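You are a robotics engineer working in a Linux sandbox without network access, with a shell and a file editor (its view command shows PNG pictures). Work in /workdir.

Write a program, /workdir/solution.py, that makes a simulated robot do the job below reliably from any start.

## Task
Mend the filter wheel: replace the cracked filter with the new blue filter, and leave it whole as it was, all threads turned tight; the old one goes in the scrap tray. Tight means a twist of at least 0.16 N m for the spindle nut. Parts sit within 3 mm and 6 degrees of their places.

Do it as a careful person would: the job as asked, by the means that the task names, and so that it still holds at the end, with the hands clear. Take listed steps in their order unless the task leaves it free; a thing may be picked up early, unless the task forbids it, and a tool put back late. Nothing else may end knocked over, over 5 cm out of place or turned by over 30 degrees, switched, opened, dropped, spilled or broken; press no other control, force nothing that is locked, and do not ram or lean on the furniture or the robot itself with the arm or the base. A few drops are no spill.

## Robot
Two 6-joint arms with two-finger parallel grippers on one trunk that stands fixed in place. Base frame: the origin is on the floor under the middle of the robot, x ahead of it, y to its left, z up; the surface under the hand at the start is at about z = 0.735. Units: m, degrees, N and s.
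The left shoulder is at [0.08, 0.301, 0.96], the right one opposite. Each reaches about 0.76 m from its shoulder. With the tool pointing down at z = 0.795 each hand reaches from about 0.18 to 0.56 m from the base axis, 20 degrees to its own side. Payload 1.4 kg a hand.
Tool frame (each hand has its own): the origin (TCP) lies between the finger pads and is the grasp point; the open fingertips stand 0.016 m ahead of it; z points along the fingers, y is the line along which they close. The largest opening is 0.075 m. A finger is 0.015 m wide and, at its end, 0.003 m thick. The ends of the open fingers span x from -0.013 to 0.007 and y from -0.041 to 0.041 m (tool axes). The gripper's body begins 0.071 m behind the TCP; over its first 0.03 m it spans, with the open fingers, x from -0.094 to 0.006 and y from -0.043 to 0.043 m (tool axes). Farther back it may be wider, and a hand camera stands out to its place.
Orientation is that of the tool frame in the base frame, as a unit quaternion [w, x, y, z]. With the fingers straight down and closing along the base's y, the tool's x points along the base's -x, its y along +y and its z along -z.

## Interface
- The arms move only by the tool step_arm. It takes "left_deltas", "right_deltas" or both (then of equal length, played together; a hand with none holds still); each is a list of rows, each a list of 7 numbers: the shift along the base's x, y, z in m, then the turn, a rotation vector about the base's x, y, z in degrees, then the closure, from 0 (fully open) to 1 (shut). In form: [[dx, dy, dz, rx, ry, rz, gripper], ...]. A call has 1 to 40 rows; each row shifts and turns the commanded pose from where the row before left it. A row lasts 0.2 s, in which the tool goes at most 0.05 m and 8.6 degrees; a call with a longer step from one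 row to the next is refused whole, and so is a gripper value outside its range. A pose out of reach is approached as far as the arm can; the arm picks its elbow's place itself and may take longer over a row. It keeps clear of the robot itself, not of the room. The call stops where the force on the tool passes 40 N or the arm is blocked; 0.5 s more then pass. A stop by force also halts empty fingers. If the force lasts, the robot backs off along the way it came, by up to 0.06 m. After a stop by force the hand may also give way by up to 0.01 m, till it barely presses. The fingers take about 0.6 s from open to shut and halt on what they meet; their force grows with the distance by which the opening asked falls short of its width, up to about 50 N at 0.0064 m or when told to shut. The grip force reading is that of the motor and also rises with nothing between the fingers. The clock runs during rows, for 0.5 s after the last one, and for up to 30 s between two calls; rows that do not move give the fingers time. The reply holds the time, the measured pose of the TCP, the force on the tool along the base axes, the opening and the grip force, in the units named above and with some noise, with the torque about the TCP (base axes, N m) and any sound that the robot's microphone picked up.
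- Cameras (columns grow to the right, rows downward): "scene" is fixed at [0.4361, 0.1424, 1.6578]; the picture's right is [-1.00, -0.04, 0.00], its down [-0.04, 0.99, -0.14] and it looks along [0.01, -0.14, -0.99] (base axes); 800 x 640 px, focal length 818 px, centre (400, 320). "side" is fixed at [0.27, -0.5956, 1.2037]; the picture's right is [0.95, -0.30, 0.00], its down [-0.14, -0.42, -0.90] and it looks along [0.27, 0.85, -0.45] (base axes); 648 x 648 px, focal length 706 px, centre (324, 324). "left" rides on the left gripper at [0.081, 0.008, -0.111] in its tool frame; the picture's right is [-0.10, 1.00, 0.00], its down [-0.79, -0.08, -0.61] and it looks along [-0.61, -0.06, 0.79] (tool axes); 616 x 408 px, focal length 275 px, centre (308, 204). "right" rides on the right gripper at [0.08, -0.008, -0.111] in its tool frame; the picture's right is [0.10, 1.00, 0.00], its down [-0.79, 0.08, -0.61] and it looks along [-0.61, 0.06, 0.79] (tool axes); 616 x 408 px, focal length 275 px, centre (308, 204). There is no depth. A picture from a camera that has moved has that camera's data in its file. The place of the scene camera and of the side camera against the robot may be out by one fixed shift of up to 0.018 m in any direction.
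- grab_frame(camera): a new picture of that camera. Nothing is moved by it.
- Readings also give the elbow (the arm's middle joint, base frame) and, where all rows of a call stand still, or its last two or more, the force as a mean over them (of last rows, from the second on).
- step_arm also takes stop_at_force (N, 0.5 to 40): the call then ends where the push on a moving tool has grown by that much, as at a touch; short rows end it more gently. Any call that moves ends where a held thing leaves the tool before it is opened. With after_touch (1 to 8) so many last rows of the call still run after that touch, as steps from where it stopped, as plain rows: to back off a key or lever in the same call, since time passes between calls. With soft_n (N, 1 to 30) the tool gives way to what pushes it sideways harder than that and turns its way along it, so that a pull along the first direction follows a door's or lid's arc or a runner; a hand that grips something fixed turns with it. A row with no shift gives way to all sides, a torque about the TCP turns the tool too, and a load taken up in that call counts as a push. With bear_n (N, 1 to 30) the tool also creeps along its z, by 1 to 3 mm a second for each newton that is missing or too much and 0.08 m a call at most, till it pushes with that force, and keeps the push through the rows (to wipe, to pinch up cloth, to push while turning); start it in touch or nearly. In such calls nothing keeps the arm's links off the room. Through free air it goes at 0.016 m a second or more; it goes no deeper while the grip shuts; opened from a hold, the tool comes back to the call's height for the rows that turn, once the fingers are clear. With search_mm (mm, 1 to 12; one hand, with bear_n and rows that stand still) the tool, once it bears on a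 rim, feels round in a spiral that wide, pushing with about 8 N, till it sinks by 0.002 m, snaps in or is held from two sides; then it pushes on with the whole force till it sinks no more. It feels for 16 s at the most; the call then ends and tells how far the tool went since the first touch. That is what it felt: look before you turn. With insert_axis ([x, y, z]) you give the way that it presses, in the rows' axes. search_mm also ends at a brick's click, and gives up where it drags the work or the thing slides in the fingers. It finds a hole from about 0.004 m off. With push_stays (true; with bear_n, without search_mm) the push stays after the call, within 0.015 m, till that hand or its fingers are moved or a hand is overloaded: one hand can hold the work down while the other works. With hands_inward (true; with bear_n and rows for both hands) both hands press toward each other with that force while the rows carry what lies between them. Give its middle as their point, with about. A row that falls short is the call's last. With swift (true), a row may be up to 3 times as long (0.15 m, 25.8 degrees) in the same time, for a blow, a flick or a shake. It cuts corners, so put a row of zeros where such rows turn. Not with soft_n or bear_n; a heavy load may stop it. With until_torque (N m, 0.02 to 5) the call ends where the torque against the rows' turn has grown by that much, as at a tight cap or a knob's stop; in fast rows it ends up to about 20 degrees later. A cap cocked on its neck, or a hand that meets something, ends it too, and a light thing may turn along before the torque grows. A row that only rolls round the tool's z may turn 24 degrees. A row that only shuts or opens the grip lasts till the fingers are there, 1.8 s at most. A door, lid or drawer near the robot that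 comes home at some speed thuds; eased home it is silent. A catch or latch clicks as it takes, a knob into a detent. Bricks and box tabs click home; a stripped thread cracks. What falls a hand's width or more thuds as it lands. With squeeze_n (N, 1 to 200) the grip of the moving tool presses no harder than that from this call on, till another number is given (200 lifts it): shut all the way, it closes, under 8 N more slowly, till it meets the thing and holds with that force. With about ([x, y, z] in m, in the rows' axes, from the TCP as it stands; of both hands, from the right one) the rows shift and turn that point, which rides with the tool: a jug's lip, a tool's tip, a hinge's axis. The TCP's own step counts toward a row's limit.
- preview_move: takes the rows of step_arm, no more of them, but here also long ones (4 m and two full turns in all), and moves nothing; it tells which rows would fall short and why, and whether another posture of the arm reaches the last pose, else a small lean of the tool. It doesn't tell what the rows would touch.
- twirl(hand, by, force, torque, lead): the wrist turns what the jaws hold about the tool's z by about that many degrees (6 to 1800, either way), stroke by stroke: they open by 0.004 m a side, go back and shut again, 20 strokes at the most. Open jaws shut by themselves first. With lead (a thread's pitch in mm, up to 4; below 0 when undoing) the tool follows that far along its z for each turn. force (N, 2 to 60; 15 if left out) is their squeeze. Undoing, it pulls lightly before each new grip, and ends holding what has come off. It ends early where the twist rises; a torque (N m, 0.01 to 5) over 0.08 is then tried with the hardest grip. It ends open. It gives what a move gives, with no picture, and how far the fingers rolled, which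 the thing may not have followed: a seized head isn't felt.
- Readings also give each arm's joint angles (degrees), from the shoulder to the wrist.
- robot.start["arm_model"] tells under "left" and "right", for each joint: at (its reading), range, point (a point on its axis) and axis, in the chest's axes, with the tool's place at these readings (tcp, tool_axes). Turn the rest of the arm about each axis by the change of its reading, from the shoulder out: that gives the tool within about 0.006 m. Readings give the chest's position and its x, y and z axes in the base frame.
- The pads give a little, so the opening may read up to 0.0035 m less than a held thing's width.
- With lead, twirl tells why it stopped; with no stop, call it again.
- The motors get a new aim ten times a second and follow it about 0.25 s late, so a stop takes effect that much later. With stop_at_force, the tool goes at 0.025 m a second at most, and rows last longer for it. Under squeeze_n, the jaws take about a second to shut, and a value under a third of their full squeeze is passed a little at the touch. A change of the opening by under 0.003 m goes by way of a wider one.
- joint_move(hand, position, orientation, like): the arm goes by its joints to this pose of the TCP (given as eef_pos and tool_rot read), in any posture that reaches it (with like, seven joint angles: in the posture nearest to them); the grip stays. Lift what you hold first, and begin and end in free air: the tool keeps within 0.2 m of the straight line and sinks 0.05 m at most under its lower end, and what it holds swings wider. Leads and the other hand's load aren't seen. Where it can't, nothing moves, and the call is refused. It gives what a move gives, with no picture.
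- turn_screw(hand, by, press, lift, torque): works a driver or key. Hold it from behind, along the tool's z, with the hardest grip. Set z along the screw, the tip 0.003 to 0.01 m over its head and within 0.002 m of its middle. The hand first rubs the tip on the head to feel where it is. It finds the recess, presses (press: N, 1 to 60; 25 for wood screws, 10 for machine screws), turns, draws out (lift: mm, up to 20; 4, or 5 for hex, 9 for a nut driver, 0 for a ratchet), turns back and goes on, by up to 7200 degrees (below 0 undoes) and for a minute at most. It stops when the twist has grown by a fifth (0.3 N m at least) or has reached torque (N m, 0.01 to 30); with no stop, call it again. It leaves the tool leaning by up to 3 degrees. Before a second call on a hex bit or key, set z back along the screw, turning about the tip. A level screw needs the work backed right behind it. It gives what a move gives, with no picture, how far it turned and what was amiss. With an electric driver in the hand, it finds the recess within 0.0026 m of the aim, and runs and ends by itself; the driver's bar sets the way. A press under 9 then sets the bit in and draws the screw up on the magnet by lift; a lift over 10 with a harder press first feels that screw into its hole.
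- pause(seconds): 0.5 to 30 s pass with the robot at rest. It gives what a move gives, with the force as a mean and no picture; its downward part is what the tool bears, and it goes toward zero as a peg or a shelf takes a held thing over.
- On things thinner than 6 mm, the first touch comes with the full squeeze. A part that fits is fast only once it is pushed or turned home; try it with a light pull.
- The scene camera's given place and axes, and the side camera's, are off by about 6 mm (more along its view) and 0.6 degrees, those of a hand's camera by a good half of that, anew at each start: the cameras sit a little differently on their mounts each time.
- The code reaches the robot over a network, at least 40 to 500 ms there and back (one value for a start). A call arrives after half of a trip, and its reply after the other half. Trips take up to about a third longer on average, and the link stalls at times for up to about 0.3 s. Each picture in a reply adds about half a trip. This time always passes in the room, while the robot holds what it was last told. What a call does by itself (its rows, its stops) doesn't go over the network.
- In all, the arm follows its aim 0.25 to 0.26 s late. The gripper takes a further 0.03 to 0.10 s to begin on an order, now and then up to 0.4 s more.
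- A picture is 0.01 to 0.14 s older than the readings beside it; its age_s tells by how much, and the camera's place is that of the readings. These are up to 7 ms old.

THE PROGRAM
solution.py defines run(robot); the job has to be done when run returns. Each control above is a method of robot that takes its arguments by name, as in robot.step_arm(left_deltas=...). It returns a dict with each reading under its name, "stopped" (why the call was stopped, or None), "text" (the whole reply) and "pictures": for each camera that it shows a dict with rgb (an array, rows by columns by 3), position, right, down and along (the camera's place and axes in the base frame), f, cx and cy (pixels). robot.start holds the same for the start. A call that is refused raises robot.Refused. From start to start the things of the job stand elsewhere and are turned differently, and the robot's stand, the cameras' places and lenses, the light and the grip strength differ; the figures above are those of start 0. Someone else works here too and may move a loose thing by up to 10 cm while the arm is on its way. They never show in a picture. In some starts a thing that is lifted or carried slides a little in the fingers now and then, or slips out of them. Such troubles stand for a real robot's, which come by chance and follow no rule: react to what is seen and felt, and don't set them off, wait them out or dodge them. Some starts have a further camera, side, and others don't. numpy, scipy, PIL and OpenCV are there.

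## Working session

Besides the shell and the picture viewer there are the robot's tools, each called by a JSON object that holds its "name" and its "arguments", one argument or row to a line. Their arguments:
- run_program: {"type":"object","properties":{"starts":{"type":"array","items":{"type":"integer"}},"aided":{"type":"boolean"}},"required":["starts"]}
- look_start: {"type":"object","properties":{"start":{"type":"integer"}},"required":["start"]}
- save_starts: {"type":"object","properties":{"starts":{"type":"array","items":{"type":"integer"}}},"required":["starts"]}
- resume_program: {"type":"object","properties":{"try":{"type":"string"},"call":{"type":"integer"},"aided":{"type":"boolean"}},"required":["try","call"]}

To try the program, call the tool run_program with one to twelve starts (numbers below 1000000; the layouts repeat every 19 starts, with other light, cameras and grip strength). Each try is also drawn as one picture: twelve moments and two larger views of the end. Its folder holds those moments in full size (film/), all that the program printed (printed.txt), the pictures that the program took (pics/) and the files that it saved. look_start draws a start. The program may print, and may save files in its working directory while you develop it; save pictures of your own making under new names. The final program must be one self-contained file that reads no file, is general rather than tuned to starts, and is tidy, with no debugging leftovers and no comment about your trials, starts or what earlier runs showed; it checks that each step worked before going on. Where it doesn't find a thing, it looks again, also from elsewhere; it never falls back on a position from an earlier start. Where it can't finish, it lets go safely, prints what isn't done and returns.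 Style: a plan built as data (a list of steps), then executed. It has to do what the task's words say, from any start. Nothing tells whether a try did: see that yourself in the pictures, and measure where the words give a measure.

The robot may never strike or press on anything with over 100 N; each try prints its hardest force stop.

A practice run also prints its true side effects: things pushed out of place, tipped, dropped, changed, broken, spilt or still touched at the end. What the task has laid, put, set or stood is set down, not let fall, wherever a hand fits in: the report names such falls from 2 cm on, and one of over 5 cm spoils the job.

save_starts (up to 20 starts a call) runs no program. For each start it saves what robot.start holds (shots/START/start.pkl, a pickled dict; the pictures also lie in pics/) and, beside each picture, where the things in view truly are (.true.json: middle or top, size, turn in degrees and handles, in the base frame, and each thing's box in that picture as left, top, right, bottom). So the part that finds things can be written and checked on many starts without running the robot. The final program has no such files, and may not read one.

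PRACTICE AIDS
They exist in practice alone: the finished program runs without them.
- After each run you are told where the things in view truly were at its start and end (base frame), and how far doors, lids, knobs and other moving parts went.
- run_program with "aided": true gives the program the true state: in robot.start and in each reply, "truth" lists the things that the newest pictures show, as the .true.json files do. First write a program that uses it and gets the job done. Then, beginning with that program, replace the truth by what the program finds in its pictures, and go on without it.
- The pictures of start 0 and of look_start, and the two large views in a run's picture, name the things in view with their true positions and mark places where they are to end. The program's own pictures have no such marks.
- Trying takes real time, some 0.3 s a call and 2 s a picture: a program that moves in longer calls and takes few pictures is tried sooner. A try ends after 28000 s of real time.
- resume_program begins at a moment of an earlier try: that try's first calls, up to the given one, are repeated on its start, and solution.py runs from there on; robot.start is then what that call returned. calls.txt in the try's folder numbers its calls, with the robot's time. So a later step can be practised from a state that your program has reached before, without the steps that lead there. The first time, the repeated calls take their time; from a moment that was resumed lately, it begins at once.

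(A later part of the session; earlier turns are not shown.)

```bash
cd /workdir && ls && wc -l src/*.py && cat build.sh && cat src/a_geom.py src/b_vision.py
```

```text
__pycache__
ba.py
build.sh
ed.py
f1.py
f2.py
f3.py
f4.py
f5.py
f6.py
f7.py
fing.pkl
fing.py
fit1.py
fit2.py
handfit.py
kin.py
lg.sh
lib.py
mont.py
old
ortho.py
p1.py
pics
runs
shots
show.py
solution.py
src
st.sh
start0
t.py
t2.py
tab.py
trk.py
v
z.py
   99 src/a_geom.py
  329 src/b_vision.py
   87 src/c_kin.py
   60 src/d_shapes.py
  115 src/dev.py
  143 src/e_things.py
   13 src/exp.py
  143 src/f_arm.py
  151 src/g_scene.py
  454 src/h_job.py
 1594 total
# sh build.sh final | sh build.sh [RESUME python expr] [UNTIL] [extra file]
cat src/[a-z]_*.py > solution.py
if [ "$1" != final ]; then cat src/dev.py >> solution.py; echo "RESUME=${1:-None};UNTIL=${2:-None}" >> solution.py; [ -n "$3" ] && cat $3 >> solution.py; fi
python3 -m py_compile solution.py
from dataclasses import dataclass
from functools import cached_property
from itertools import islice

import cv2
import numpy as np
from scipy.spatial.transform import Rotation

inv = np.linalg.inv
norm = np.linalg.norm
MM = 0.001
UP = np.array([0.0, 0.0, 1.0])
TABLE = 0.735
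CELL = 0.01
GRID = np.mgrid[0.12:0.92:CELL, -0.56:0.68:CELL]
BENCH = np.c_[GRID.reshape(2, -1).T, np.full(GRID[0].size, TABLE)]


# ---------------------------------------------------------------- poses

def pose(rot=None, at=(0, 0, 0)):
    matrix = np.eye(4)
    if rot is not None:
        matrix[:3, :3] = rot
    matrix[:3, 3] = at
    return matrix


def turn(vector):
    """Rotation matrix of a rotation vector in degrees."""
    return Rotation.from_rotvec(np.array(vector, float), degrees=True).as_matrix()


def turn_of(rot):
    return Rotation.from_matrix(rot).as_rotvec(degrees=True)


def spun(degrees):
    return pose(turn(UP * degrees))


def shift(x=0.0, y=0.0, z=0.0):
    return pose(at=(x, y, z))


def raised(frame, height):
    return shift(z=height) @ frame


def levelled(frame, z):
    """The same spot and heading, upright at height z."""
    return pose(turn(UP * heading(frame[:3, 0])), (*frame[:2, 3], z))


def between(start, end, count):
    """`count` evenly spaced poses that lead from `start` to `end`."""
    spin, way = turn_of(end[:3, :3] @ start[:3, :3].T), end[:3, 3] - start[:3, 3]
    return [pose(turn(spin * share) @ start[:3, :3], start[:3, 3] + way * share)
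            for share in np.arange(1, count + 1) / count]


def apart(one, other):
    """Level distance between two poses."""
    return norm(one[:2, 3] - other[:2, 3])


def angle_between(one, other):
    return norm(turn_of(one[:3, :3] @ other[:3, :3].T))


def tilt_of(frame):
    return np.degrees(np.arccos(np.clip(frame[2, 2], -1, 1)))


def carry(frame, points):
    return np.asarray(points) @ frame[:3, :3].T + frame[:3, 3]


def heading(vector):
    return np.degrees(np.arctan2(vector[1], vector[0]))


def wrap(degrees, period=360.0):
    return (degrees + period / 2) % period - period / 2


def unit(vectors):
    return vectors / np.maximum(norm(vectors, axis=-1, keepdims=True), 1e-12)


def tool_turn(yaw, lean):
    """Fingers down, leaning out by `lean` towards the heading `yaw`."""
    return turn(UP * yaw) @ turn([0, -lean, 0]) @ np.diag([-1.0, 1.0, -1.0])




def yaw_of(tool):
    return heading(np.cross(tool[:3, 1], UP))
# ---------------------------------------------------------------- pictures

class View:
    """A picture with its camera; `fingers` masks what the hand itself hides."""

    def __init__(self, picture, camera=None):
        axes = np.array([picture["right"], picture["down"], picture["along"]]).T
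        self.given = pose(Rotation.from_matrix(axes).as_matrix(), picture["position"])
        self.camera = self.given if camera is None else camera
        self.rgb = np.asarray(picture["rgb"])
        self.image = cv2.GaussianBlur(self.rgb.astype(np.float32), (0, 0), 0.6)
        self.focal = picture["f"]
        self.centre = np.array([picture["cx"], picture["cy"]]) - 0.5
        self.fingers = np.zeros(self.rgb.shape[:2], np.uint8)

    @property
    def eye(self):
        return self.camera[:3, 3]

    def project(self, points):
        local = (np.asarray(points) - self.eye) @ self.camera[:3, :3]
        return local[..., :2] / np.maximum(local[..., 2:], 1e-3) * self.focal + self.centre

    def normals(self, points, tangents):
        along = unit(self.project(points + 1e-4 * tangents) - self.project(points))
        return np.stack([along[..., 1], -along[..., 0]], -1)

    def shows(self, pixels, margin=4):
        size = np.array(self.rgb.shape[1::-1])
        inside = ((pixels > margin) & (pixels < size - 1 - margin)).all(-1)
        index = np.clip(pixels, 0, size - 1).astype(int)
        return inside & (self.fingers[index[..., 1], index[..., 0]] == 0)

    def sample(self, pixels, image=None, fast=False):
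        pixels = np.asarray(pixels, np.float32)
        flat = pixels.reshape(-1, pixels.shape[-2], 2)
        image = self.image if image is None else image
        values = cv2.remap(image, flat[..., 0], flat[..., 1], cv2.INTER_LINEAR if fast else cv2.INTER_CUBIC,
                           borderMode=cv2.BORDER_REPLICATE)
        return values.reshape(pixels.shape[:-1] + image.shape[2:])

    @cached_property
    def table(self):
        """Mask of the bare table top: the largest smooth, colourless region."""
        level = np.log(cv2.GaussianBlur(self.image, (0, 0), 1.0) + 8)
        slope = np.hypot(cv2.Sobel(level, -1, 1, 0), cv2.Sobel(level, -1, 0, 1)).max(2) / 8
        smooth = (slope < 0.016) & (self.fingers == 0) & (np.ptp(level, axis=2) < 0.45)
        smooth = cv2.morphologyEx(smooth.astype(np.uint8), cv2.MORPH_OPEN, np.ones((3, 3), np.uint8))
        count, labels = cv2.connectedComponents(smooth, connectivity=4)
        pixels = self.project(BENCH)
        column, row = pixels[self.shows(pixels)].astype(int).T
        votes = np.bincount(labels[row, column], minlength=count + 1)
        votes[0] = 0
        return (labels == votes.argmax()) & (votes.max() > 0)

    @cached_property
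    def colours(self):
        """Hue (degrees), saturation and brightness, with the table as the white."""
        white = np.median(self.image[self.table if self.table.sum() > 500 else self.fingers == 0], axis=0)
        return cv2.cvtColor(self.image / np.maximum(white, 1), cv2.COLOR_RGB2HSV)

    def coverage(self, mask, centres, radius):
        """Which share of a level circle about each centre the mask covers."""
        pixels = self.project(centres[:, None] + circle(radius, 0, spacing=radius)[0])
        return (self.sample(pixels, mask.astype(np.float32), fast=True) * self.shows(pixels)).mean(1)

    def edges(self, pixels, normals, reach):
        """Offset and strength of the best edge within `reach` pixels along each normal."""
        steps = np.arange(-reach - 1, reach + 1.01, 0.5)
        across = np.c_[-normals[:, 1], normals[:, 0]][:, None]
        line = pixels[:, None] + steps[None, :, None] * normals[:, None]
        profile = sum(self.sample(line + side * across) for side in (-0.7, 0, 0.7)) / 3
        slope = norm(profile[:, 2:] - profile[:, :-2], axis=2)
        steps = steps[1:-1]
        inner = slope[:, 1:-1]
        peaks = (inner >= slope[:, :-2]) & (inner >= slope[:, 2:])
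        merit = peaks * inner * np.exp(-0.5 * (steps[1:-1] / (0.8 * reach)) ** 2)
        rows, best = np.arange(len(pixels)), merit.argmax(1) + 1
        before, peak, after = (slope[rows, best + k] for k in (-1, 0, 1))
        offset = steps[best] + 0.25 * (before - after) / np.minimum(before - 2 * peak + after, -1e-6)
        return offset, peak * (merit.max(1) > 0)


NEAR, FAR, BACK = 1, -1, -2


def circle(radius, z, only=0, at=(0.0, 0.0), spacing=2.0 * MM):
    """Points, tangents and sides of a level edge; `only` keeps its NEAR or FAR half, or its BACK third."""
    count = int(np.clip(2 * np.pi * radius / spacing, 14, 110))
    angle = np.arange(count) * 2 * np.pi / count
    cos, sin = np.cos(angle), np.sin(angle)
    return (np.c_[at[0] + radius * cos, at[1] + radius * sin, np.full(count, z)],
            np.c_[-sin, cos, np.zeros(count)], np.full(count, only))


def segment(start, end, count, only=0):
    start, end = np.array(start, float), np.array(end, float)
    share = (np.arange(count)[:, None] + 0.5) / count
    return start + share * (end - start), np.tile(unit(end - start), (count, 1)), np.full(count, only)


def joined(pieces):
    return tuple(np.concatenate(part) for part in zip(*pieces))


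def hidden(points, eye, drums, slack=0.6 * MM):
    """Which points lie behind upright drums (x, y, radius, foot, top) as seen from `eye`."""
    ray = eye - points
    rise = np.where(abs(ray[:, 2]) < 1e-6, 1e-6, ray[:, 2])
    result = np.zeros(len(points), bool)
    for x, y, radius, foot, top in drums:
        enter = np.clip((foot + abs(slack) / 2 - points[:, 2]) / rise, 0, 1)
        leave = np.clip((top - slack - points[:, 2]) / rise, 0, 1)
        off = points[:, :2] - (x, y)
        nearest = np.clip(-(off * ray[:, :2]).sum(1) / ((ray[:, :2] ** 2).sum(1) + 1e-12), enter, leave)
        result |= (leave > enter) & (norm(off + nearest[:, None] * ray[:, :2], axis=1) < radius - slack)
    return result


class Shape:
    """A rigid thing: its edges, the drums that hide edges, drums whose flanks show, and
    further drums that only count as obstacles."""

    def __init__(self, edges, drums, flanks=(), walls=()):
        self.edges, self.drums, self.flanks, self.walls = map(list, (edges, drums, flanks, walls))
        self.solids = np.array(self.drums + self.flanks + self.walls)

    def __add__(self, other):
        return Shape(self.edges + other.edges, self.drums + other.drums,
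                     self.flanks + other.flanks, self.walls + other.walls)

    def contour(self, eye):
        """All edge points and tangents, and which of them face an eye in the shape's frame."""
        pieces = list(self.edges)
        for x, y, radius, foot, top in self.flanks:
            distance = norm(eye[:2] - (x, y))
            if distance > 1.5 * radius:
                for side in (-1, 1):
                    angle = np.arctan2(eye[1] - y, eye[0] - x) + side * np.arccos(radius / distance)
                    u, v = x + radius * np.cos(angle), y + radius * np.sin(angle)
                    pieces.append(segment((u, v, foot), (u, v, top), max(2, int((top - foot) / (2.6 * MM)))))
        points, tangents, only = joined(pieces)
        towards = (np.cross(tangents, UP) * unit((eye - points) * (1, 1, 0))).sum(1)
        facing = only * towards >= 1.3 * (only == BACK)
        return points, tangents, facing & ~hidden(points, eye, self.drums)

    def seen(self, view, place, others=()):
        points, tangents, seen = self.contour(carry(inv(place), view.eye))
        placed = carry(place, points)
        seen &= view.shows(view.project(placed))
        for shape, where in others:
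            back = inv(where)
            seen &= ~hidden(carry(back, placed), carry(back, view.eye), shape.drums, -1.5 * MM)
        return points, tangents, seen

    def outline(self, view, place, others=()):
        """The edge points, with tangents, that the view shows of the thing at `place`."""
        points, tangents, seen = self.seen(view, place, others)
        return points[seen], tangents[seen]


@dataclass
class Fit:
    """A place found in a picture, the share and the number of outline points that matched,
    and the covariance of three turns and three shifts in the shape's axes."""
    place: np.ndarray
    share: float
    count: int
    doubt: np.ndarray


def nudged(place, change):
    return place @ pose(turn(change[:3]), change[3:])


def track(view, shape, guess, spread, others=(), reaches=(6, 5, 4, 3, 2, 2), start=None, yaw=None):
    """Fit a shape's edges to a picture. `spread` is the prior about `guess`: three turns
    (degrees) and three shifts (m), in the shape's own axes or in those of the heading `yaw`."""
    axes = np.kron(np.eye(2), np.eye(3) if yaw is None else guess[:3, :3].T @ turn(UP * yaw))
    prior = axes @ np.diag(np.array(spread, float) ** -2) @ axes.T
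    relative = np.eye(4) if start is None else inv(guess) @ start
    change = np.r_[turn_of(relative[:3, :3]), relative[:3, 3]]
    probes = np.diag([1e-3] * 3 + [1e-6] * 3)
    for reach in reaches:
        place = nudged(guess, change)
        points, tangents = shape.outline(view, place, others)
        if len(points) < 10:
            return Fit(guess, 0.0, 0, inv(prior))
        pixels = view.project(carry(place, points))
        normals = view.normals(carry(place, points), tangents @ place[:3, :3].T)
        offset, strength = view.edges(pixels, normals, reach)
        found = pixels + offset[:, None] * normals
        trust = np.clip((strength - 3) / 12, 0, 1)

        def misfit(trial):
            return ((view.project(carry(nudged(guess, trial), points)) - found) * normals).sum(1)

        base = misfit(change)
        slopes = np.array([(misfit(change + probe) - base) / probe.sum() for probe in probes]).T
        step = np.zeros(6)
        for _ in range(6):
            error = base + slopes @ step
            weight = trust / (1 + (error / (0.2 * reach)) ** 2) / 0.4 ** 2
            normal = slopes.T @ (weight[:, None] * slopes) + prior
            step = -np.linalg.solve(normal, slopes.T @ (weight * base) + prior @ change)
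        change = change + step
    matched = (abs(base + slopes @ step) < 0.6) & (strength > 5)
    return Fit(nudged(guess, change), matched.mean(), int(matched.sum()), inv(normal))


def comb(view, shape, guess, span, yaws=(0,), others=()):
    """Slide and spin a shape about a guess: its best place for each yaw, the likeliest first."""
    pitch = 1.4 * norm(view.eye - guess[:3, 3]) / view.focal
    line = np.arange(-span, span + 1e-9, max(pitch, span / 22))
    grid = np.array([(x, y, 0) for x in line for y in line])
    found = []
    for yaw in yaws:
        place = guess @ spun(yaw)
        points, tangents = shape.outline(view, place, others)
        if len(points) < 15:
            continue
        thin = slice(None, None, 1 + len(points) // 120)
        points, tangents = carry(place, points[thin]), tangents[thin] @ place[:3, :3].T
        pixels, out = view.project(points + grid[:, None]), 1.3 * view.normals(points, tangents)
        step = norm(view.sample(pixels + out, fast=True) - view.sample(pixels - out, fast=True), axis=-1)
        score = (step / (step + 12) * view.shows(pixels)).mean(1)
        found.append((score.max(), pose(at=grid[score.argmax()]) @ place))
    return [place for _, place in sorted(found, key=lambda pair: -pair[0])]


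# ---------------------------------------------------------------- the hand in its own picture

MOUNT = {"left": pose(turn([-28.488, -31.356, 91.734]), (0.0805, 0.0080, -0.1107)),
         "right": pose(turn([-30.596, -27.718, 81.108]), (0.0805, -0.0078, -0.1106))}
FINGER = MM * np.array([[-41.9, 1.8, -27.0], [-7.6, -0.3, 11.5], [5.8, 0.2, 16.45],
                        [7.05, 2.7, 16.15], [7.2, 7.5, -11.9], [7.4, 21.7, -46.0]])
WRIST = np.array([-0.044, 0, -0.1663])
LENS = np.array([0.081, 0, -0.111])
FULL_OPENING = 0.0752


def finger_corners(side, opening):
    return (FINGER + (0, opening / 2, 0)) * (1, side, 1)


def finger_edges(opening):
    """Outline points of both fingers in the tool's frame; normals point off the finger."""
    pieces = []
    for side in (-1, 1):
        corners = finger_corners(side, opening)
        for k, count in enumerate((16, 6, 2, 12, 16)):
            points, tangents, _ = segment(corners[k], corners[k + 1], count)
            pieces.append((points, side * tangents))
    return joined(pieces)


def finger_skin():
    """Points all over one shut finger, about 3 mm apart."""
    corners = np.vstack([FINGER, MM * np.array([[-85, 2, -60], [7, 0, -60], [-60, 15, -60]])])
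    shares = np.array([(a, b, 40 - a - b) for a in range(41) for b in range(41 - a)]) / 40
    faces = ((1, 2, 3), (1, 3, 4), (0, 1, 4), (0, 4, 5), (0, 5, 8), (0, 6, 8), (0, 1, 2), (0, 2, 7), (0, 6, 7))
    points = np.vstack([FINGER] + [shares @ corners[list(face)] for face in faces])
    return points[np.unique(np.floor(points / (3.5 * MM)), axis=0, return_index=True)[1]]


SKIN = finger_skin()


def hand_points(opening):
    """Points on the fingers, the camera with its stalk, and the wrist, in the tool's frame."""
    cube = np.mgrid[-1:2, -1:2, -1:2].reshape(3, -1).T
    return np.vstack([(SKIN + (0, opening / 2, 0)) * (1, side, 1) for side in (-1, 1)]
                     + [LENS + cube * (0.011, 0.019, 0.011), np.linspace(LENS, LENS * UP, 8),
                        WRIST + 0.04 * unit(cube)])


def mask_fingers(view, tool, opening):
    height, width = view.fingers.shape
    lowest = height
    for side in (-1, 1):
        corners = view.project(carry(tool, finger_corners(side, opening)))
        lowest = min(lowest, corners[0, 1] - 3)
        feet = [(corners[-1, 0] + side * 70, corners[-1, 1] + 60), (corners[0, 0], height)]
        cv2.fillPoly(view.fingers, [np.int32(np.round(np.vstack([corners, feet])))], 1)
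    view.fingers[int(lowest):, width // 6:-width // 8] = 1
    view.fingers = cv2.dilate(view.fingers, np.ones((5, 5), np.uint8))


def find_mount(side, shots):
    """The camera's true place on the hand, from (picture, opening) pairs; None if unclear."""
    nominal = MOUNT[side]
    views = [(View(picture, nominal), *finger_edges(opening)) for picture, opening in shots]
    grid = np.mgrid[-10:10.1:1.25, -10:10.1:1.25, -10:10.1:1.25].reshape(3, -1).T * MM
    contrast = 0
    for view, points, tangents in views:
        grey = cv2.GaussianBlur(view.image.mean(2), (0, 0), 1.5)
        pixels, out = view.project(points - grid[:, None]), 2 * view.normals(points, tangents)
        step = view.sample(pixels + out, grey) - view.sample(pixels - out, grey)
        contrast = contrast + np.clip(step, -20, 60).sum(1)
    change = np.r_[0, 0, 0, grid[contrast.argmax()]]
    spread = np.array([0.25] * 3 + [2.5 * MM] * 3)
    probes = np.diag([1e-3] * 3 + [1e-6] * 3)

    def mounted(trial):
        return pose(turn(trial[:3]) @ nominal[:3, :3], nominal[:3, 3] + trial[3:])

    def pixels_at(trial):
        for view, _, _ in views:
            view.camera = mounted(trial)
        return [view.project(points) for view, points, _ in views]

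    for reach in (4, 3, 2, 2, 2):
        pixels = pixels_at(change)
        normals = [view.normals(points, tangents) for view, points, tangents in views]
        found = [view.edges(p, n, reach) for (view, _, _), p, n in zip(views, pixels, normals)]
        offset, strength = (np.concatenate(part) for part in zip(*found))
        pixels, normals = np.vstack(pixels), np.vstack(normals)
        slopes = np.array([((np.vstack(pixels_at(change + probe)) - pixels) * normals).sum(1) / probe.sum()
                           for probe in probes]).T
        step = np.zeros(6)
        for _ in range(6):
            weight = (strength > 10) / (1 + ((slopes @ step - offset) / (0.15 * reach)) ** 2) / 0.3 ** 2
            normal = slopes.T @ (weight[:, None] * slopes) + np.diag(spread ** -2.0)
            step = np.linalg.solve(normal, slopes.T @ (weight * offset) - change / spread ** 2)
        change = change + step
    matched = (abs(slopes @ step - offset) < 0.6) & (strength > 10)
    return mounted(change) if matched.mean() > 0.55 else None
```

```bash
cd /workdir && cat src/c_kin.py src/d_shapes.py src/e_things.py
```

```text
# ---------------------------------------------------------------- reach

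ARM_FOOT = {"left": np.array([0.06, 0.3, 0.96]), "right": np.array([0.06, -0.3, 0.96])}
UPPER_ARM, FOREARM, FOREARM_KINK = 0.264, 0.2523, 13.76


def joint_slack(side, tool):
    """Degrees left to the nearest joint limit at this tool pose; negative out of reach."""
    wrist = carry(tool, WRIST) - ARM_FOOT[side]
    out = unit(wrist * (1, 1, 0))
    across = np.cross(UP, out)
    fingers = tool[:3, 2]
    link = unit(fingers - (fingers @ across) * across)
    reach = wrist - 0.074 * link - 0.02 * out
    span = norm(reach)
    if span >= UPPER_ARM + FOREARM:
        return -1000 * (span - UPPER_ARM - FOREARM) - 10
    elbow = np.arccos((span ** 2 - UPPER_ARM ** 2 - FOREARM ** 2) / (2 * UPPER_ARM * FOREARM))
    shoulder = (np.arctan2(reach @ out, reach[2])
                - np.arctan2(FOREARM * np.sin(elbow), UPPER_ARM + FOREARM * np.cos(elbow)))
    pitch = np.degrees(np.arctan2(link @ out, link[2]) - shoulder - elbow) - FOREARM_KINK
    roll = np.degrees(np.arccos(np.clip(tool[:3, 0] @ np.cross(across, link), -1, 1)))
    return min(88 - abs(wrap(pitch)), 118 - roll, (np.degrees(elbow) - 10) / 2, 161 - np.degrees(elbow))


def joint_lines(side, tool):
    """A point on each joint's axis, and that axis, from the shoulder to the wrist."""
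    foot, fingers = ARM_FOOT[side], tool[:3, 2]
    wrist = carry(tool, WRIST)
    out = unit((wrist - foot) * (1, 1, 0))
    across = np.cross(UP, out)
    link = unit(fingers - (fingers @ across) * across)
    shoulder, knuckle = foot + 0.02 * out, wrist - 0.074 * link
    span = min(norm(knuckle - shoulder), UPPER_ARM + FOREARM - 1e-6)
    line = unit(knuckle - shoulder)
    along = (span ** 2 + UPPER_ARM ** 2 - FOREARM ** 2) / (2 * span)
    elbow = shoulder + along * line + np.sqrt(UPPER_ARM ** 2 - along ** 2) * np.cross(line, across)
    return [(foot, UP), (shoulder, across), (elbow, across), (knuckle, across),
            (wrist, np.cross(across, link)), (wrist, fingers)]


class Calibration:
    """Where the tool truly is, given its reading: joint offsets and sag, fitted to
    sightings of the module, plus what the newest sighting left unexplained."""

    NOISE = np.array([0.15] * 3 + [0.7 * MM] * 3)

    def __init__(self, side):
        self.side = side
        self.sightings = []
        self.weights = np.zeros(self.effects(pose(tool_turn(0, 0), ARM_FOOT[side] + (0.3, 0, 0))).shape[1])
        self.rest = np.zeros(6)

    def effects(self, reading):
        at, mass = reading[:3, 3], carry(reading, (-0.04, 0, -0.12))
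        lines = joint_lines(self.side, reading)
        screws = [np.r_[axis, np.radians(np.cross(axis, at - point))] for point, axis in lines]
        sags = [4 * screw * (np.cross(UP, mass - point) @ axis)
                for screw, (point, axis) in zip(screws[1:5], lines[1:5])]
        shifts = [np.r_[0, 0, 0, axis] for axis in np.diag([20, 20, 8]) * MM]
        mount = [np.r_[0, 0, 0, 0.4 * MM * axis] for axis in reading[:3, :3].T]
        return np.array([2.5 * screw for screw in screws] + sags + shifts + mount).T

    def learn(self, reading, truth, doubt):
        """Take in a sighting; `doubt` is its covariance, as turns and shifts of the tool."""
        error = np.r_[turn_of(truth[:3, :3] @ reading[:3, :3].T), truth[:3, 3] - reading[:3, 3]]
        effects, noise = self.effects(reading), np.diag(self.NOISE ** 2)
        scale = inv(np.linalg.cholesky(noise + doubt))
        self.sightings.append((reading[:3, 3], reading[:3, 2], scale @ effects, scale @ error))
        alike = [sum(norm(at - a) < 0.02 and norm(way - w) < 0.1 for a, w, _, _ in self.sightings)
                 for at, way, _, _ in self.sightings]
        rows = np.vstack([s[2] / np.sqrt(n) for s, n in zip(self.sightings, alike)])
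        values = np.concatenate([s[3] / np.sqrt(n) for s, n in zip(self.sightings, alike)])
        self.weights = np.linalg.solve(rows.T @ rows + np.eye(rows.shape[1]), rows.T @ values)
        self.rest = noise @ np.linalg.solve(noise + doubt, error - effects @ self.weights)

    def truth(self, reading):
        error = self.effects(reading) @ self.weights + self.rest
        return pose(turn(error[:3]) @ reading[:3, :3], reading[:3, 3] + error[3:])

    def reading(self, truth):
        reading = truth
        for _ in range(4):
            reading = reading @ inv(self.truth(reading)) @ truth
        return reading




# ---------------------------------------------------------------- shapes of the parts
# Each shape stands on its own origin; sizes are in millimetres.

def rim(radius, z, only=0, at=(0, 0), spacing=2.0):
    return circle(radius * MM, z * MM, only, np.multiply(at, MM), spacing * MM)


def drum(radius, foot, top, at=(0, 0)):
    return tuple(MM * np.array([*at, radius, foot, top]))


def oblong(half_x, half_y, z, only, cut=0.0):
    """The four edges of a level rectangle, each `cut` short of the corners."""
    corners = MM * np.array([(half_x * x, half_y * y, z) for x, y in CORNERS])
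    return [segment(a + unit(b - a) * cut * MM, b - unit(b - a) * cut * MM, 30, only)
            for a, b in zip(np.roll(corners, 1, 0), corners)]


def fence(half_x, half_y, radius, top):
    """A row of drums along a rectangle."""
    return [drum(radius, 0, top, point[:2] / MM) for point in joined(oblong(half_x, half_y, 0, 0))[0]]


def ring_shape(z=0.0, at=(0, 0), spacing=2.0):
    return Shape([rim(15.65, z, NEAR, at, spacing), rim(15.75, z + 13, FAR, at, spacing),
                  rim(12.4, z + 17, BACK, at, spacing)],
                 [drum(15.75, z, z + 13, at), drum(12.9, z + 13, z + 17.4, at)],
                 [drum(15.75, z + 1, z + 12, at)])


def open_module(vacant):
    """The module without its cover, and without the filter and ring of one slot."""
    collars = [drum(13.5, 32, 36, at) for at in SLOTS]
    wheel = PLATE + Shape([rim(9.75, 55.4)], [drum(9.7, 32, 55.4), drum(3, 55.4, 103)] + collars,
                          walls=[drum(6, 55.4, 103)])
    return sum((ring_shape(43, at, 2.5) for slot, at in enumerate(SLOTS) if slot != vacant), wheel)


PITCH, THREAD = 1 * MM, 6 * MM
CORNERS = [(-1, -1), (1, -1), (1, 1), (-1, 1)]
SLOTS = [45 * turn(UP * angle)[:2, 0] for angle in range(30, 360, 60)]
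PLATE = Shape(oblong(79.8, 79.8, 20.5, FAR) + oblong(79.25, 79.25, 1.9, NEAR) + [rim(66, 31.5)]
              + [rim(3.8, 23.4, 0, (69.07 * x, 69.07 * y)) for x, y in CORNERS],
              [drum(66, 26, 31.5)], walls=fence(70, 70, 10, 23))
SHUT_MODULE = PLATE + Shape([rim(64.05, 59.9, FAR)] + [rim(13.37, 60, 0, at, 3) for at in SLOTS],
                            [drum(64, 55, 59.9), drum(19.5, 60, 76), drum(23, 76, 90), drum(14, 90, 115)]
                            + [drum(17, 32, 56, at) for at in SLOTS])
NUT = Shape([rim(12.1, 18.3, spacing=1.5), rim(13.05, 7.3, NEAR, spacing=1.5), rim(3.4, 18.3)],
            [drum(12.1, 7, 18.3)], [drum(13.2, 8, 16)])
PULLEY = Shape([rim(22.2, 14), rim(22.25, 0.3, NEAR), rim(3.5, 14)], [drum(22.2, 0.3, 14)],
               [drum(22.6, 1, 13)])
COVER = Shape([rim(64, 4), rim(19, 19.75), rim(18.85, 4, NEAR), rim(3.6, 20)]
              + [rim(13.37, 4, 0, at, 2.5) for at in SLOTS],
              [drum(18.85, 4, 19.75), drum(64, 0, 4)], [drum(18.85, 5, 19)])
RING = ring_shape()
FILTER = Shape([rim(11.8, 0, NEAR, spacing=1.5), rim(12.05, 17.2, FAR, spacing=1.5),
                rim(10.9, 18, NEAR, spacing=1.5)], [drum(12, 0, 17.2)], [drum(12.2, 1, 14)])
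TRAY = Shape(oblong(55, 41.2, 25, FAR, 8) + oblong(54, 41.2, 1, NEAR, 8), [], walls=fence(53, 39, 2.5, 25))


# ---------------------------------------------------------------- the things, and finding them

@dataclass
class Berth:
    """A pose that rides on a base: the module, the tray, a hand, or the table (None)."""
    base: object
    local: np.ndarray

    @property
    def place(self):
        return self.local if self.base is None else self.base.place @ self.local


@dataclass
class Grip:
    """How a part is held: the fingertips' height over its foot, the opening on the way to it,
    the width that it reads (all mm), and the squeeze (N)."""
    tips: float
    opening: float
    width: float
    squeeze: float


@dataclass(eq=False)
class Thing:
    """Sizes in mm. `period`: the turn after which it looks the same again, 0 if it is round.
    `seat`: its height in the module. `lead_in`: how far over the seat it meets its guide."""
    name: str
    shape: Shape
    radius: float
    height: float
    tint: object
    period: float = 0
    grip: Grip = None
    seat: float = 0
    lead_in: float = 0
    at: Berth = None
    lost: bool = True

    def __post_init__(self):
        self.body = self.shape

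    @property
    def place(self):
        return self.at.place

    @property
    def base(self):
        return self.at and self.at.base

    def put_at(self, place, base=None):
        self.at = Berth(base, place if base is None else inv(base.place) @ place)
        self.lost = False

    def mask(self, view):
        return self.tint(*np.moveaxis(view.colours, 2, 0)) & ~view.table


def coloured(wanted, tolerance):
    return lambda hue, saturation, value: (abs(wrap(hue - wanted)) < tolerance) & (saturation > 0.28)


def shaded(darkest, brightest):
    return lambda hue, saturation, value: ((darkest < value) & (value < brightest)
                                           & (saturation * value < 0.25))


def make_things():
    blue, filter_grip = coloured(220, 25), Grip(8.5, 34, 23.6, 24)
    things = [
        Thing("module", SHUT_MODULE, 88, 62, shaded(0, 9), 180),
        Thing("scrap tray", TRAY, 48, 25, coloured(0, 14), 180),
        Thing("new filter", FILTER, 12.5, 18, blue, 0, filter_grip, 32, 5),
        Thing("cracked filter", FILTER, 12.5, 18, blue, 0, filter_grip, 32, 5),
        Thing("baffle ring", RING, 16, 17, shaded(0, 0.45), 0, Grip(3, 40, 30.6, 24), 43, 7),
        Thing("wheel cover", COVER, 64, 20, shaded(0.3, 9), 60, Grip(7, 55, 36.7, 25), 56, 47),
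        Thing("belt pulley", PULLEY, 22.5, 14, coloured(24, 14), 0, Grip(2.5, 62, 43.0, 24), 76, 27),
        Thing("spindle nut", NUT, 13, 18, shaded(0.35, 9), 0, Grip(3, 40, 24.7, 30), 96, 7)]
    return {thing.name: thing for thing in things}


def tint_share(view, thing, feet):
    """How much of the thing's colour shows where it would stand, for each of these feet."""
    mask = thing.mask(view)
    return np.mean([view.coverage(mask, feet + UP * high * thing.height * MM, wide * thing.radius * MM)
                    for wide, high in ((0.4, 0.5), (0.9, 0.15), (0.8, 0.9))], 0)


def likely_spots(view, thing, count=4):
    """Spots with the thing's colour on them and bare table round them, the likeliest first."""
    radius = thing.radius * MM
    around = view.coverage(view.table, BENCH, 1.4 * radius + 0.02)
    score = tint_share(view, thing, BENCH) * np.minimum(around + 0.5, 2.5 * around).clip(0, 1)
    for _ in range(count):
        if score.max() < 0.25:
            return
        near = norm(BENCH - BENCH[score.argmax()], axis=1) < 1.5 * radius + CELL
        yield np.average(BENCH[near], 0, np.maximum(score[near] - 0.8 * score.max(), 0))
        score[near] = 0


def find_near(view, shape, place, spread, others):
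    """Fit a shape that is a few millimetres from `place` at most; None if it is not there."""
    fits = [track(view, shape, place, spread, others, (4, 3, 2, 2), start)
            for start in comb(view, shape, place, 6 * MM, others=others) + [place]]
    best = max(fits, key=lambda fit: fit.share)
    return best if best.share > 0.55 and best.count > 30 else None


def search(view, thing, spread, others=(), accept=lambda fit: True):
    """Fit a thing that stands on the table: near its last place first, then anywhere."""
    def guesses():
        span, half = 0.011 + 0.3 * thing.radius * MM, thing.period / 2
        facing = np.eye(4)
        if thing.at:
            facing = levelled(thing.place, TABLE if thing.lost else thing.place[2, 3])
            yield 0.72, facing
            for place in comb(view, thing.shape, facing, span, (0, -4, 4) if half else (0,), others):
                yield 0.62, place
        for spot in likely_spots(view, thing):
            yaws = np.arange(-half, half, 4) if half else (0,)
            for place in comb(view, thing.shape, pose(facing[:3, :3], spot), span, yaws, others)[:4]:
                yield 0.62, place

    for least, guess in guesses():
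        fit = track(view, thing.shape, guess, spread, others)
        if 0.35 < fit.share < 0.8:
            fit = track(view, thing.shape, guess, spread, others, (8, 6, 5, 4, 3, 2, 2), fit.place)
        if (fit.share > least and fit.count > 12 + thing.radius and accept(fit)
                and tint_share(view, thing, fit.place[None, :3, 3])[0] > 0.25):
            return fit
    return None


def glass_colour(view, centre):
    """Strength of the colour seen through a small level disc; None if the picture lacks it."""
    pixels = view.project(centre + np.vstack([circle(radius * MM, 0)[0] for radius in (1.5, 3, 4)]))
    if not view.shows(pixels).all():
        return None
    hue, saturation, _ = view.sample(pixels[None], view.colours, fast=True)[0].T
    return abs((saturation * np.exp(1j * np.radians(hue))).mean())
```

```bash
cd /workdir && cat src/f_arm.py src/g_scene.py
```

```text
# ---------------------------------------------------------------- cameras and arms

class Mishap(Exception):
    """A step went wrong in a way that another attempt may mend."""


class FixedCamera:
    def __init__(self, robot, name):
        self.robot, self.name, self.camera = robot, name, None

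    @property
    def aligned(self):
        return self.camera is not None

    def faces(self, view, place):
        return True

    def look(self):
        return View(self.robot.grab_frame(camera=self.name)["pictures"][self.name], self.camera)

    def align(self, view, fit, place):
        self.camera = view.camera = place @ inv(fit.place) @ view.camera


class Arm:
    """One arm with its hand and camera. All poses are true ones, not readings."""

    def __init__(self, robot, side):
        self.robot, self.side = robot, side
        self.calibration = Calibration(side)
        self.mount = None
        self.closure = 0.0
        self.load = None
        self.home = pose(tool_turn(0, 0), (0.27, 0.42 if side == "left" else -0.42, 0.98))
        self.note(robot.start)

    def note(self, reply):
        w, x, y, z = reply[self.side + "_tool_rot"]
        self.reading = pose(Rotation.from_quat([x, y, z, w]).as_matrix(), reply[self.side + "_eef_pos"])
        self.opening = reply[self.side + "_grip_width"]
        self.twist = reply[self.side + "_wrist_torque"][2]
        self.stopped = reply.get("stopped")

    @property
    def place(self):
        return self.calibration.truth(self.reading)

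    @property
    def aligned(self):
        return len(self.calibration.sightings) >= 3

    def slack(self, tool):
        return joint_slack(self.side, tool @ inv(self.place) @ self.reading)

    def send(self, rows, **options):
        rows = [[float(value) for value in (*row, self.closure)] for row in rows]
        self.note(self.robot.step_arm(**{self.side + "_deltas": rows}, **options))
        if self.load and self.opening < (self.load.grip.width - 7) * MM:
            part, self.load = self.load, None
            part.put_at(part.place)
            part.lost = True
            raise Mishap(f"the {part.name} slipped out of the fingers")

    def follow(self, poses, **options):
        """Change the command by as much as these poses differ from one to the next."""
        readings = [self.calibration.reading(place) for place in poses]
        self.send([(*(b[:3, 3] - a[:3, 3]), *turn_of(b[:3, :3] @ a[:3, :3].T))
                   for a, b in zip(readings, readings[1:])], **options)

    def move(self, goal, pace=0.025, **options):
        """Go straight to a pose, `pace` metres a row."""
        start = self.place
        rows = max(norm(goal[:3, 3] - start[:3, 3]) / pace, angle_between(goal, start) / 7)
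        self.follow([start] + between(start, goal, min(int(rows) + 1, 40)), **options)
        if self.stopped:
            raise Mishap(f"the {self.side} arm was stopped: {self.stopped}")

    def circle(self, axis, degrees, pitch=0.0, pace=7.5, **options):
        """Turn about an upright axis, `pace` degrees a row, following a thread of this pitch."""
        start = self.place
        self.follow([raised(axis @ spun(angle) @ inv(axis) @ start, pitch * angle / 360)
                     for angle in np.linspace(0, degrees, 1 + int(np.ceil(abs(degrees) / pace)))], **options)

    def feel(self, distance, stride=2 * MM, limit=2.2 * MM):
        """Go straight up (or down, if negative) in short strides, as long as the hand keeps up.
        Takes back what it fell behind by, and tells whether it got all the way."""
        count = int(np.ceil(abs(distance) / stride))
        stride, aim, lag = distance / count, self.place, 0.0
        for _ in range(count):
            before = self.place[2, 3]
            self.follow([aim, raised(aim, stride)])
            aim = raised(aim, stride)
            lag = max(0.0, 0.9 * lag + abs(stride) - np.sign(stride) * (self.place[2, 3] - before))
            if lag > limit or self.stopped:
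                self.follow([aim, raised(aim, -np.sign(stride) * lag)])
                return False
        return True

    def jiggle(self, axis, press=2.5 * MM, sway=2.4 * MM):
        """Press down lightly while swaying and twisting about an axis; tells whether the hand sank."""
        start = self.place
        path = [pose(at=turn(UP * angle / 8) @ (sway * np.sin(np.radians(angle)), 0, -press))
                @ axis @ spun(2.5 * np.sin(np.radians(angle / 2))) @ inv(axis) @ start
                for angle in np.linspace(0, 1440, 39)]
        self.follow([start] + path)
        sunk = start[2, 3] - self.place[2, 3]
        self.follow([start, raised(start, max(0, press - sunk))])
        return sunk > 0.55 * press

    def jaws(self, opening, **options):
        self.closure = float(np.clip(1 - opening / FULL_OPENING, 0, 1))
        self.send([np.zeros(6)], **options)

    def picture(self):
        return self.robot.grab_frame(camera=self.side)["pictures"][self.side]

    def find_camera(self):
        """Learn how the camera sits on the hand, from the fingers in its picture."""
        shots = []
        for opening in (0.03, 0.075):
            self.jaws(opening)
            shots.append((self.picture(), self.opening))
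        self.mount = find_mount(self.side, shots)
        return self.mount is not None

    def faces(self, view, place):
        """Whether a place is seen well: not at the picture's margin, nor from far and low."""
        central = abs(view.project(place[:3, 3] + 0.03 * UP) - view.centre) < (125, 170)
        return central.all() and (apart(self.place, place) < 0.1 or self.place[2, 3] > TABLE + 0.14)

    def look(self):
        view = View(self.picture(), self.place @ self.mount)
        mask_fingers(view, self.place, self.opening)
        return view

    def align(self, view, fit, place):
        """Learn from a landmark that stands at `place` but was seen as `fit`."""
        spread = np.kron(np.eye(2), place[:3, :3])
        spread[3:, :3] = np.radians(np.cross(place[:3, :3].T, self.place[:3, 3] - place[:3, 3]).T)
        self.calibration.learn(self.reading, place @ inv(fit.place) @ self.place, 2 * spread @ fit.doubt @ spread.T)
        view.camera = self.place @ self.mount


# ---------------------------------------------------------------- what is where

# How far a fit may stray from its guess: three turns (degrees), three shifts (m).
ANY_WAY = (4, 4, 4, 20 * MM, 20 * MM, 20 * MM)
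EXPECTED = (0.4, 0.4, 0.4, 3 * MM, 3 * MM, 1.5 * MM)
ON_TABLE = (0.5, 0.5, 5, 10 * MM, 10 * MM, 1 * MM)
ON_AXIS = (0.7, 0.7, 2, 0.4 * MM, 0.4 * MM, 2 * MM)
JUST_GRIPPED = (0.3, 0.4, 2, 1.5 * MM, 1.5 * MM, 1 * MM)
STEADY = (0.2, 0.2, 0.5, 0.4 * MM, 0.4 * MM, 0.3 * MM)
SLID = (0.3, 3, 2, 3 * MM, 0.7 * MM, 3 * MM)

CLUTTER_HEIGHT = 0.045


class Scene:
    """The things and the bare table, kept up to date from pictures. The module is the landmark
    by which every camera is set right."""

    def __init__(self):
        self.things = make_things()
        self.module, self.tray = self.things["module"], self.things["scrap tray"]
        self.bare = np.zeros(len(BENCH), bool)
        self.slot = None

    def seat_of(self, part):
        spot = SLOTS[self.slot] if part.seat < self.things["wheel cover"].seat else (0, 0)
        return Berth(self.module, shift(*np.multiply((*spot, part.seat), MM)))

    def assume_whole(self, slot):
        self.slot, self.module.body = slot, open_module(slot)
        for part in self.things.values():
            if part.grip and part.name != "new filter":
                part.put_at(self.seat_of(part).place, self.module)
        nut = self.things["spindle nut"]
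        nut.put_at(raised(nut.place, -THREAD), self.module)

    def others(self, thing):
        return [other for other in self.things.values() if other is not thing and not other.lost]

    def screens(self, thing):
        """What may hide a thing's edges."""
        return [(other.body, other.place) for other in self.others(thing)]

    def sight_module(self, view, aligned):
        """Fit the module. Where the camera is known well, its fixed parts alone count."""
        module, screens = self.module, self.screens(self.module)
        expected = aligned and not module.lost
        if expected and (fit := find_near(view, module.body, module.place, EXPECTED, screens)):
            return fit
        shut = self.slot is None or self.things["wheel cover"].base is module
        module.shape = SHUT_MODULE if shut else module.body
        fit = search(view, module, ANY_WAY, () if shut else screens)
        if fit and (module.lost or aligned and apart(fit.place, module.place) > 0.015):
            module.put_at(levelled(fit.place, TABLE))
        elif fit and expected:
            return find_near(view, module.body, fit.place, ANY_WAY, screens)
        return fit

    def observe(self, camera):
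        """A new picture. If the module shows in it, it sets the camera right (`view.sure`)."""
        view, fit = camera.look(), None
        if self.module.lost or camera.faces(view, self.module.place):
            fit = self.sight_module(view, camera.aligned)
        if fit:
            camera.align(view, fit, self.module.place)
        view.sure = fit is not None
        return view

    def map_table(self, view):
        self.bare |= view.coverage(view.table, BENCH, 2 * MM) > 0.9

    def locate(self, view, thing):
        """Bring a thing's place up to date; tells whether the picture shows it."""
        if thing.base is self.module and not thing.lost:
            fit = track(view, thing.shape, thing.place, ON_AXIS, self.screens(thing))
            if not view.sure or fit.share < 0.5:
                return False
            thing.put_at(raised(thing.place, fit.place[2, 3] - thing.place[2, 3]), self.module)
            return True

        def unclaimed(fit):
            return all(apart(fit.place, other.place) > 0.8 * other.radius * MM
                       for other in self.others(thing) if other.base is None and other.grip or
                       other is self.module or other is self.tray)

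        fit = search(view, thing, ON_TABLE, self.screens(thing), unclaimed)
        if fit:
            thing.put_at(levelled(fit.place, fit.place[2, 3]))
        return fit is not None

    def room(self, ignoring=None):
        """For each cell of the table, the distance to the nearest thing or unseen place."""
        bare = np.pad(self.bare.reshape(GRID.shape[1:]).astype(np.uint8), 1)
        room = CELL * cv2.distanceTransform(bare, cv2.DIST_L2, 5)[1:-1, 1:-1].ravel() + 0.015
        for thing in self.others(ignoring):
            if not isinstance(thing.base, Arm):
                outer = (1.3 if thing.period == 180 else 1) * thing.radius * MM
                room = np.minimum(room, norm(BENCH[:, :2] - thing.place[:2, 3], axis=1) - outer)
        return room

    def obstacles(self, ignoring=None):
        """Drums (x, y, radius, top) of the known things, and of whatever else is on the table."""
        known, unknown = [], ~self.bare
        for thing in self.things.values():
            if thing.lost or isinstance(thing.base, Arm):
                continue
            unknown &= norm(BENCH[:, :2] - thing.place[:2, 3], axis=1) > 1.3 * thing.radius * MM + 0.025
            if thing is not ignoring:
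                solids = thing.body.solids
                tops = carry(thing.place, solids[:, [0, 1, 4]])
                known.append(np.c_[tops[:, :2], solids[:, 2], tops[:, 2]])
        rest = BENCH[unknown]
        return np.vstack(known), np.c_[rest[:, :2], np.full(len(rest), 0.003), rest[:, 2] + CLUTTER_HEIGHT]


def gaps(points, drums, within=0.03):
    """How near the points come to each of the drums that are close at all."""
    points = points[points[:, 2] < drums[:, 3].max(initial=0) + within]
    if not len(points):
        return np.zeros(0)
    margin = drums[:, 2:3] + within
    drums = drums[((drums[:, :2] > points[:, :2].min(0) - margin)
                   & (drums[:, :2] < points[:, :2].max(0) + margin)).all(1)]
    level = norm(points[:, None, :2] - drums[:, :2], axis=2) - drums[:, 2]
    return np.maximum(level, points[:, None, 2] - drums[:, 3]).min(0)


def grasp(part, place, yaw, lean):
    """The tool pose that holds an upright part standing at `place`."""
    rot = tool_turn(yaw, lean)
    ahead = np.clip((lean - 28) / 5, -4, 2.5)
    tips = place[:3, 3] + turn(UP * yaw) @ (ahead * MM, 0, part.grip.tips * MM)
    return pose(rot, tips - rot @ (FINGER[2] * (1, 0, 1)))


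def awkwardness(arm, tool, part, obstacles, headroom):
    """What speaks against working at this pose: little reach left, and things close by."""
    slack = min(arm.slack(tool), arm.slack(raised(tool, headroom)) + 3)
    if slack < 5 or abs(yaw_of(tool)) > 86 or carry(tool, [WRIST, LENS])[:, 0].min() < 0.185:
        return np.inf
    points = carry(tool, np.vstack([hand_points(gap * MM) for gap in (part.grip.opening, part.grip.width)]))
    known, unknown = (gaps(points, drums) for drums in obstacles)
    if known.min(initial=1) < -0.5 * MM or points[:, 2].min() < TABLE + 1 * MM:
        return np.inf
    nearest = np.sort(known)[:6]
    crowding = (np.clip(1 - nearest / 0.012, 0, 1) ** 2).sum()
    crowding += 4 * np.clip(1 - unknown.min(initial=1) / 0.012, 0, 1)
    aside = abs(wrap(yaw_of(tool) - heading(tool[:3, 3] - ARM_FOOT[arm.side])))
    return 2 * crowding + max(0, 14 - slack) / 4 + (aside / 70) ** 2
```

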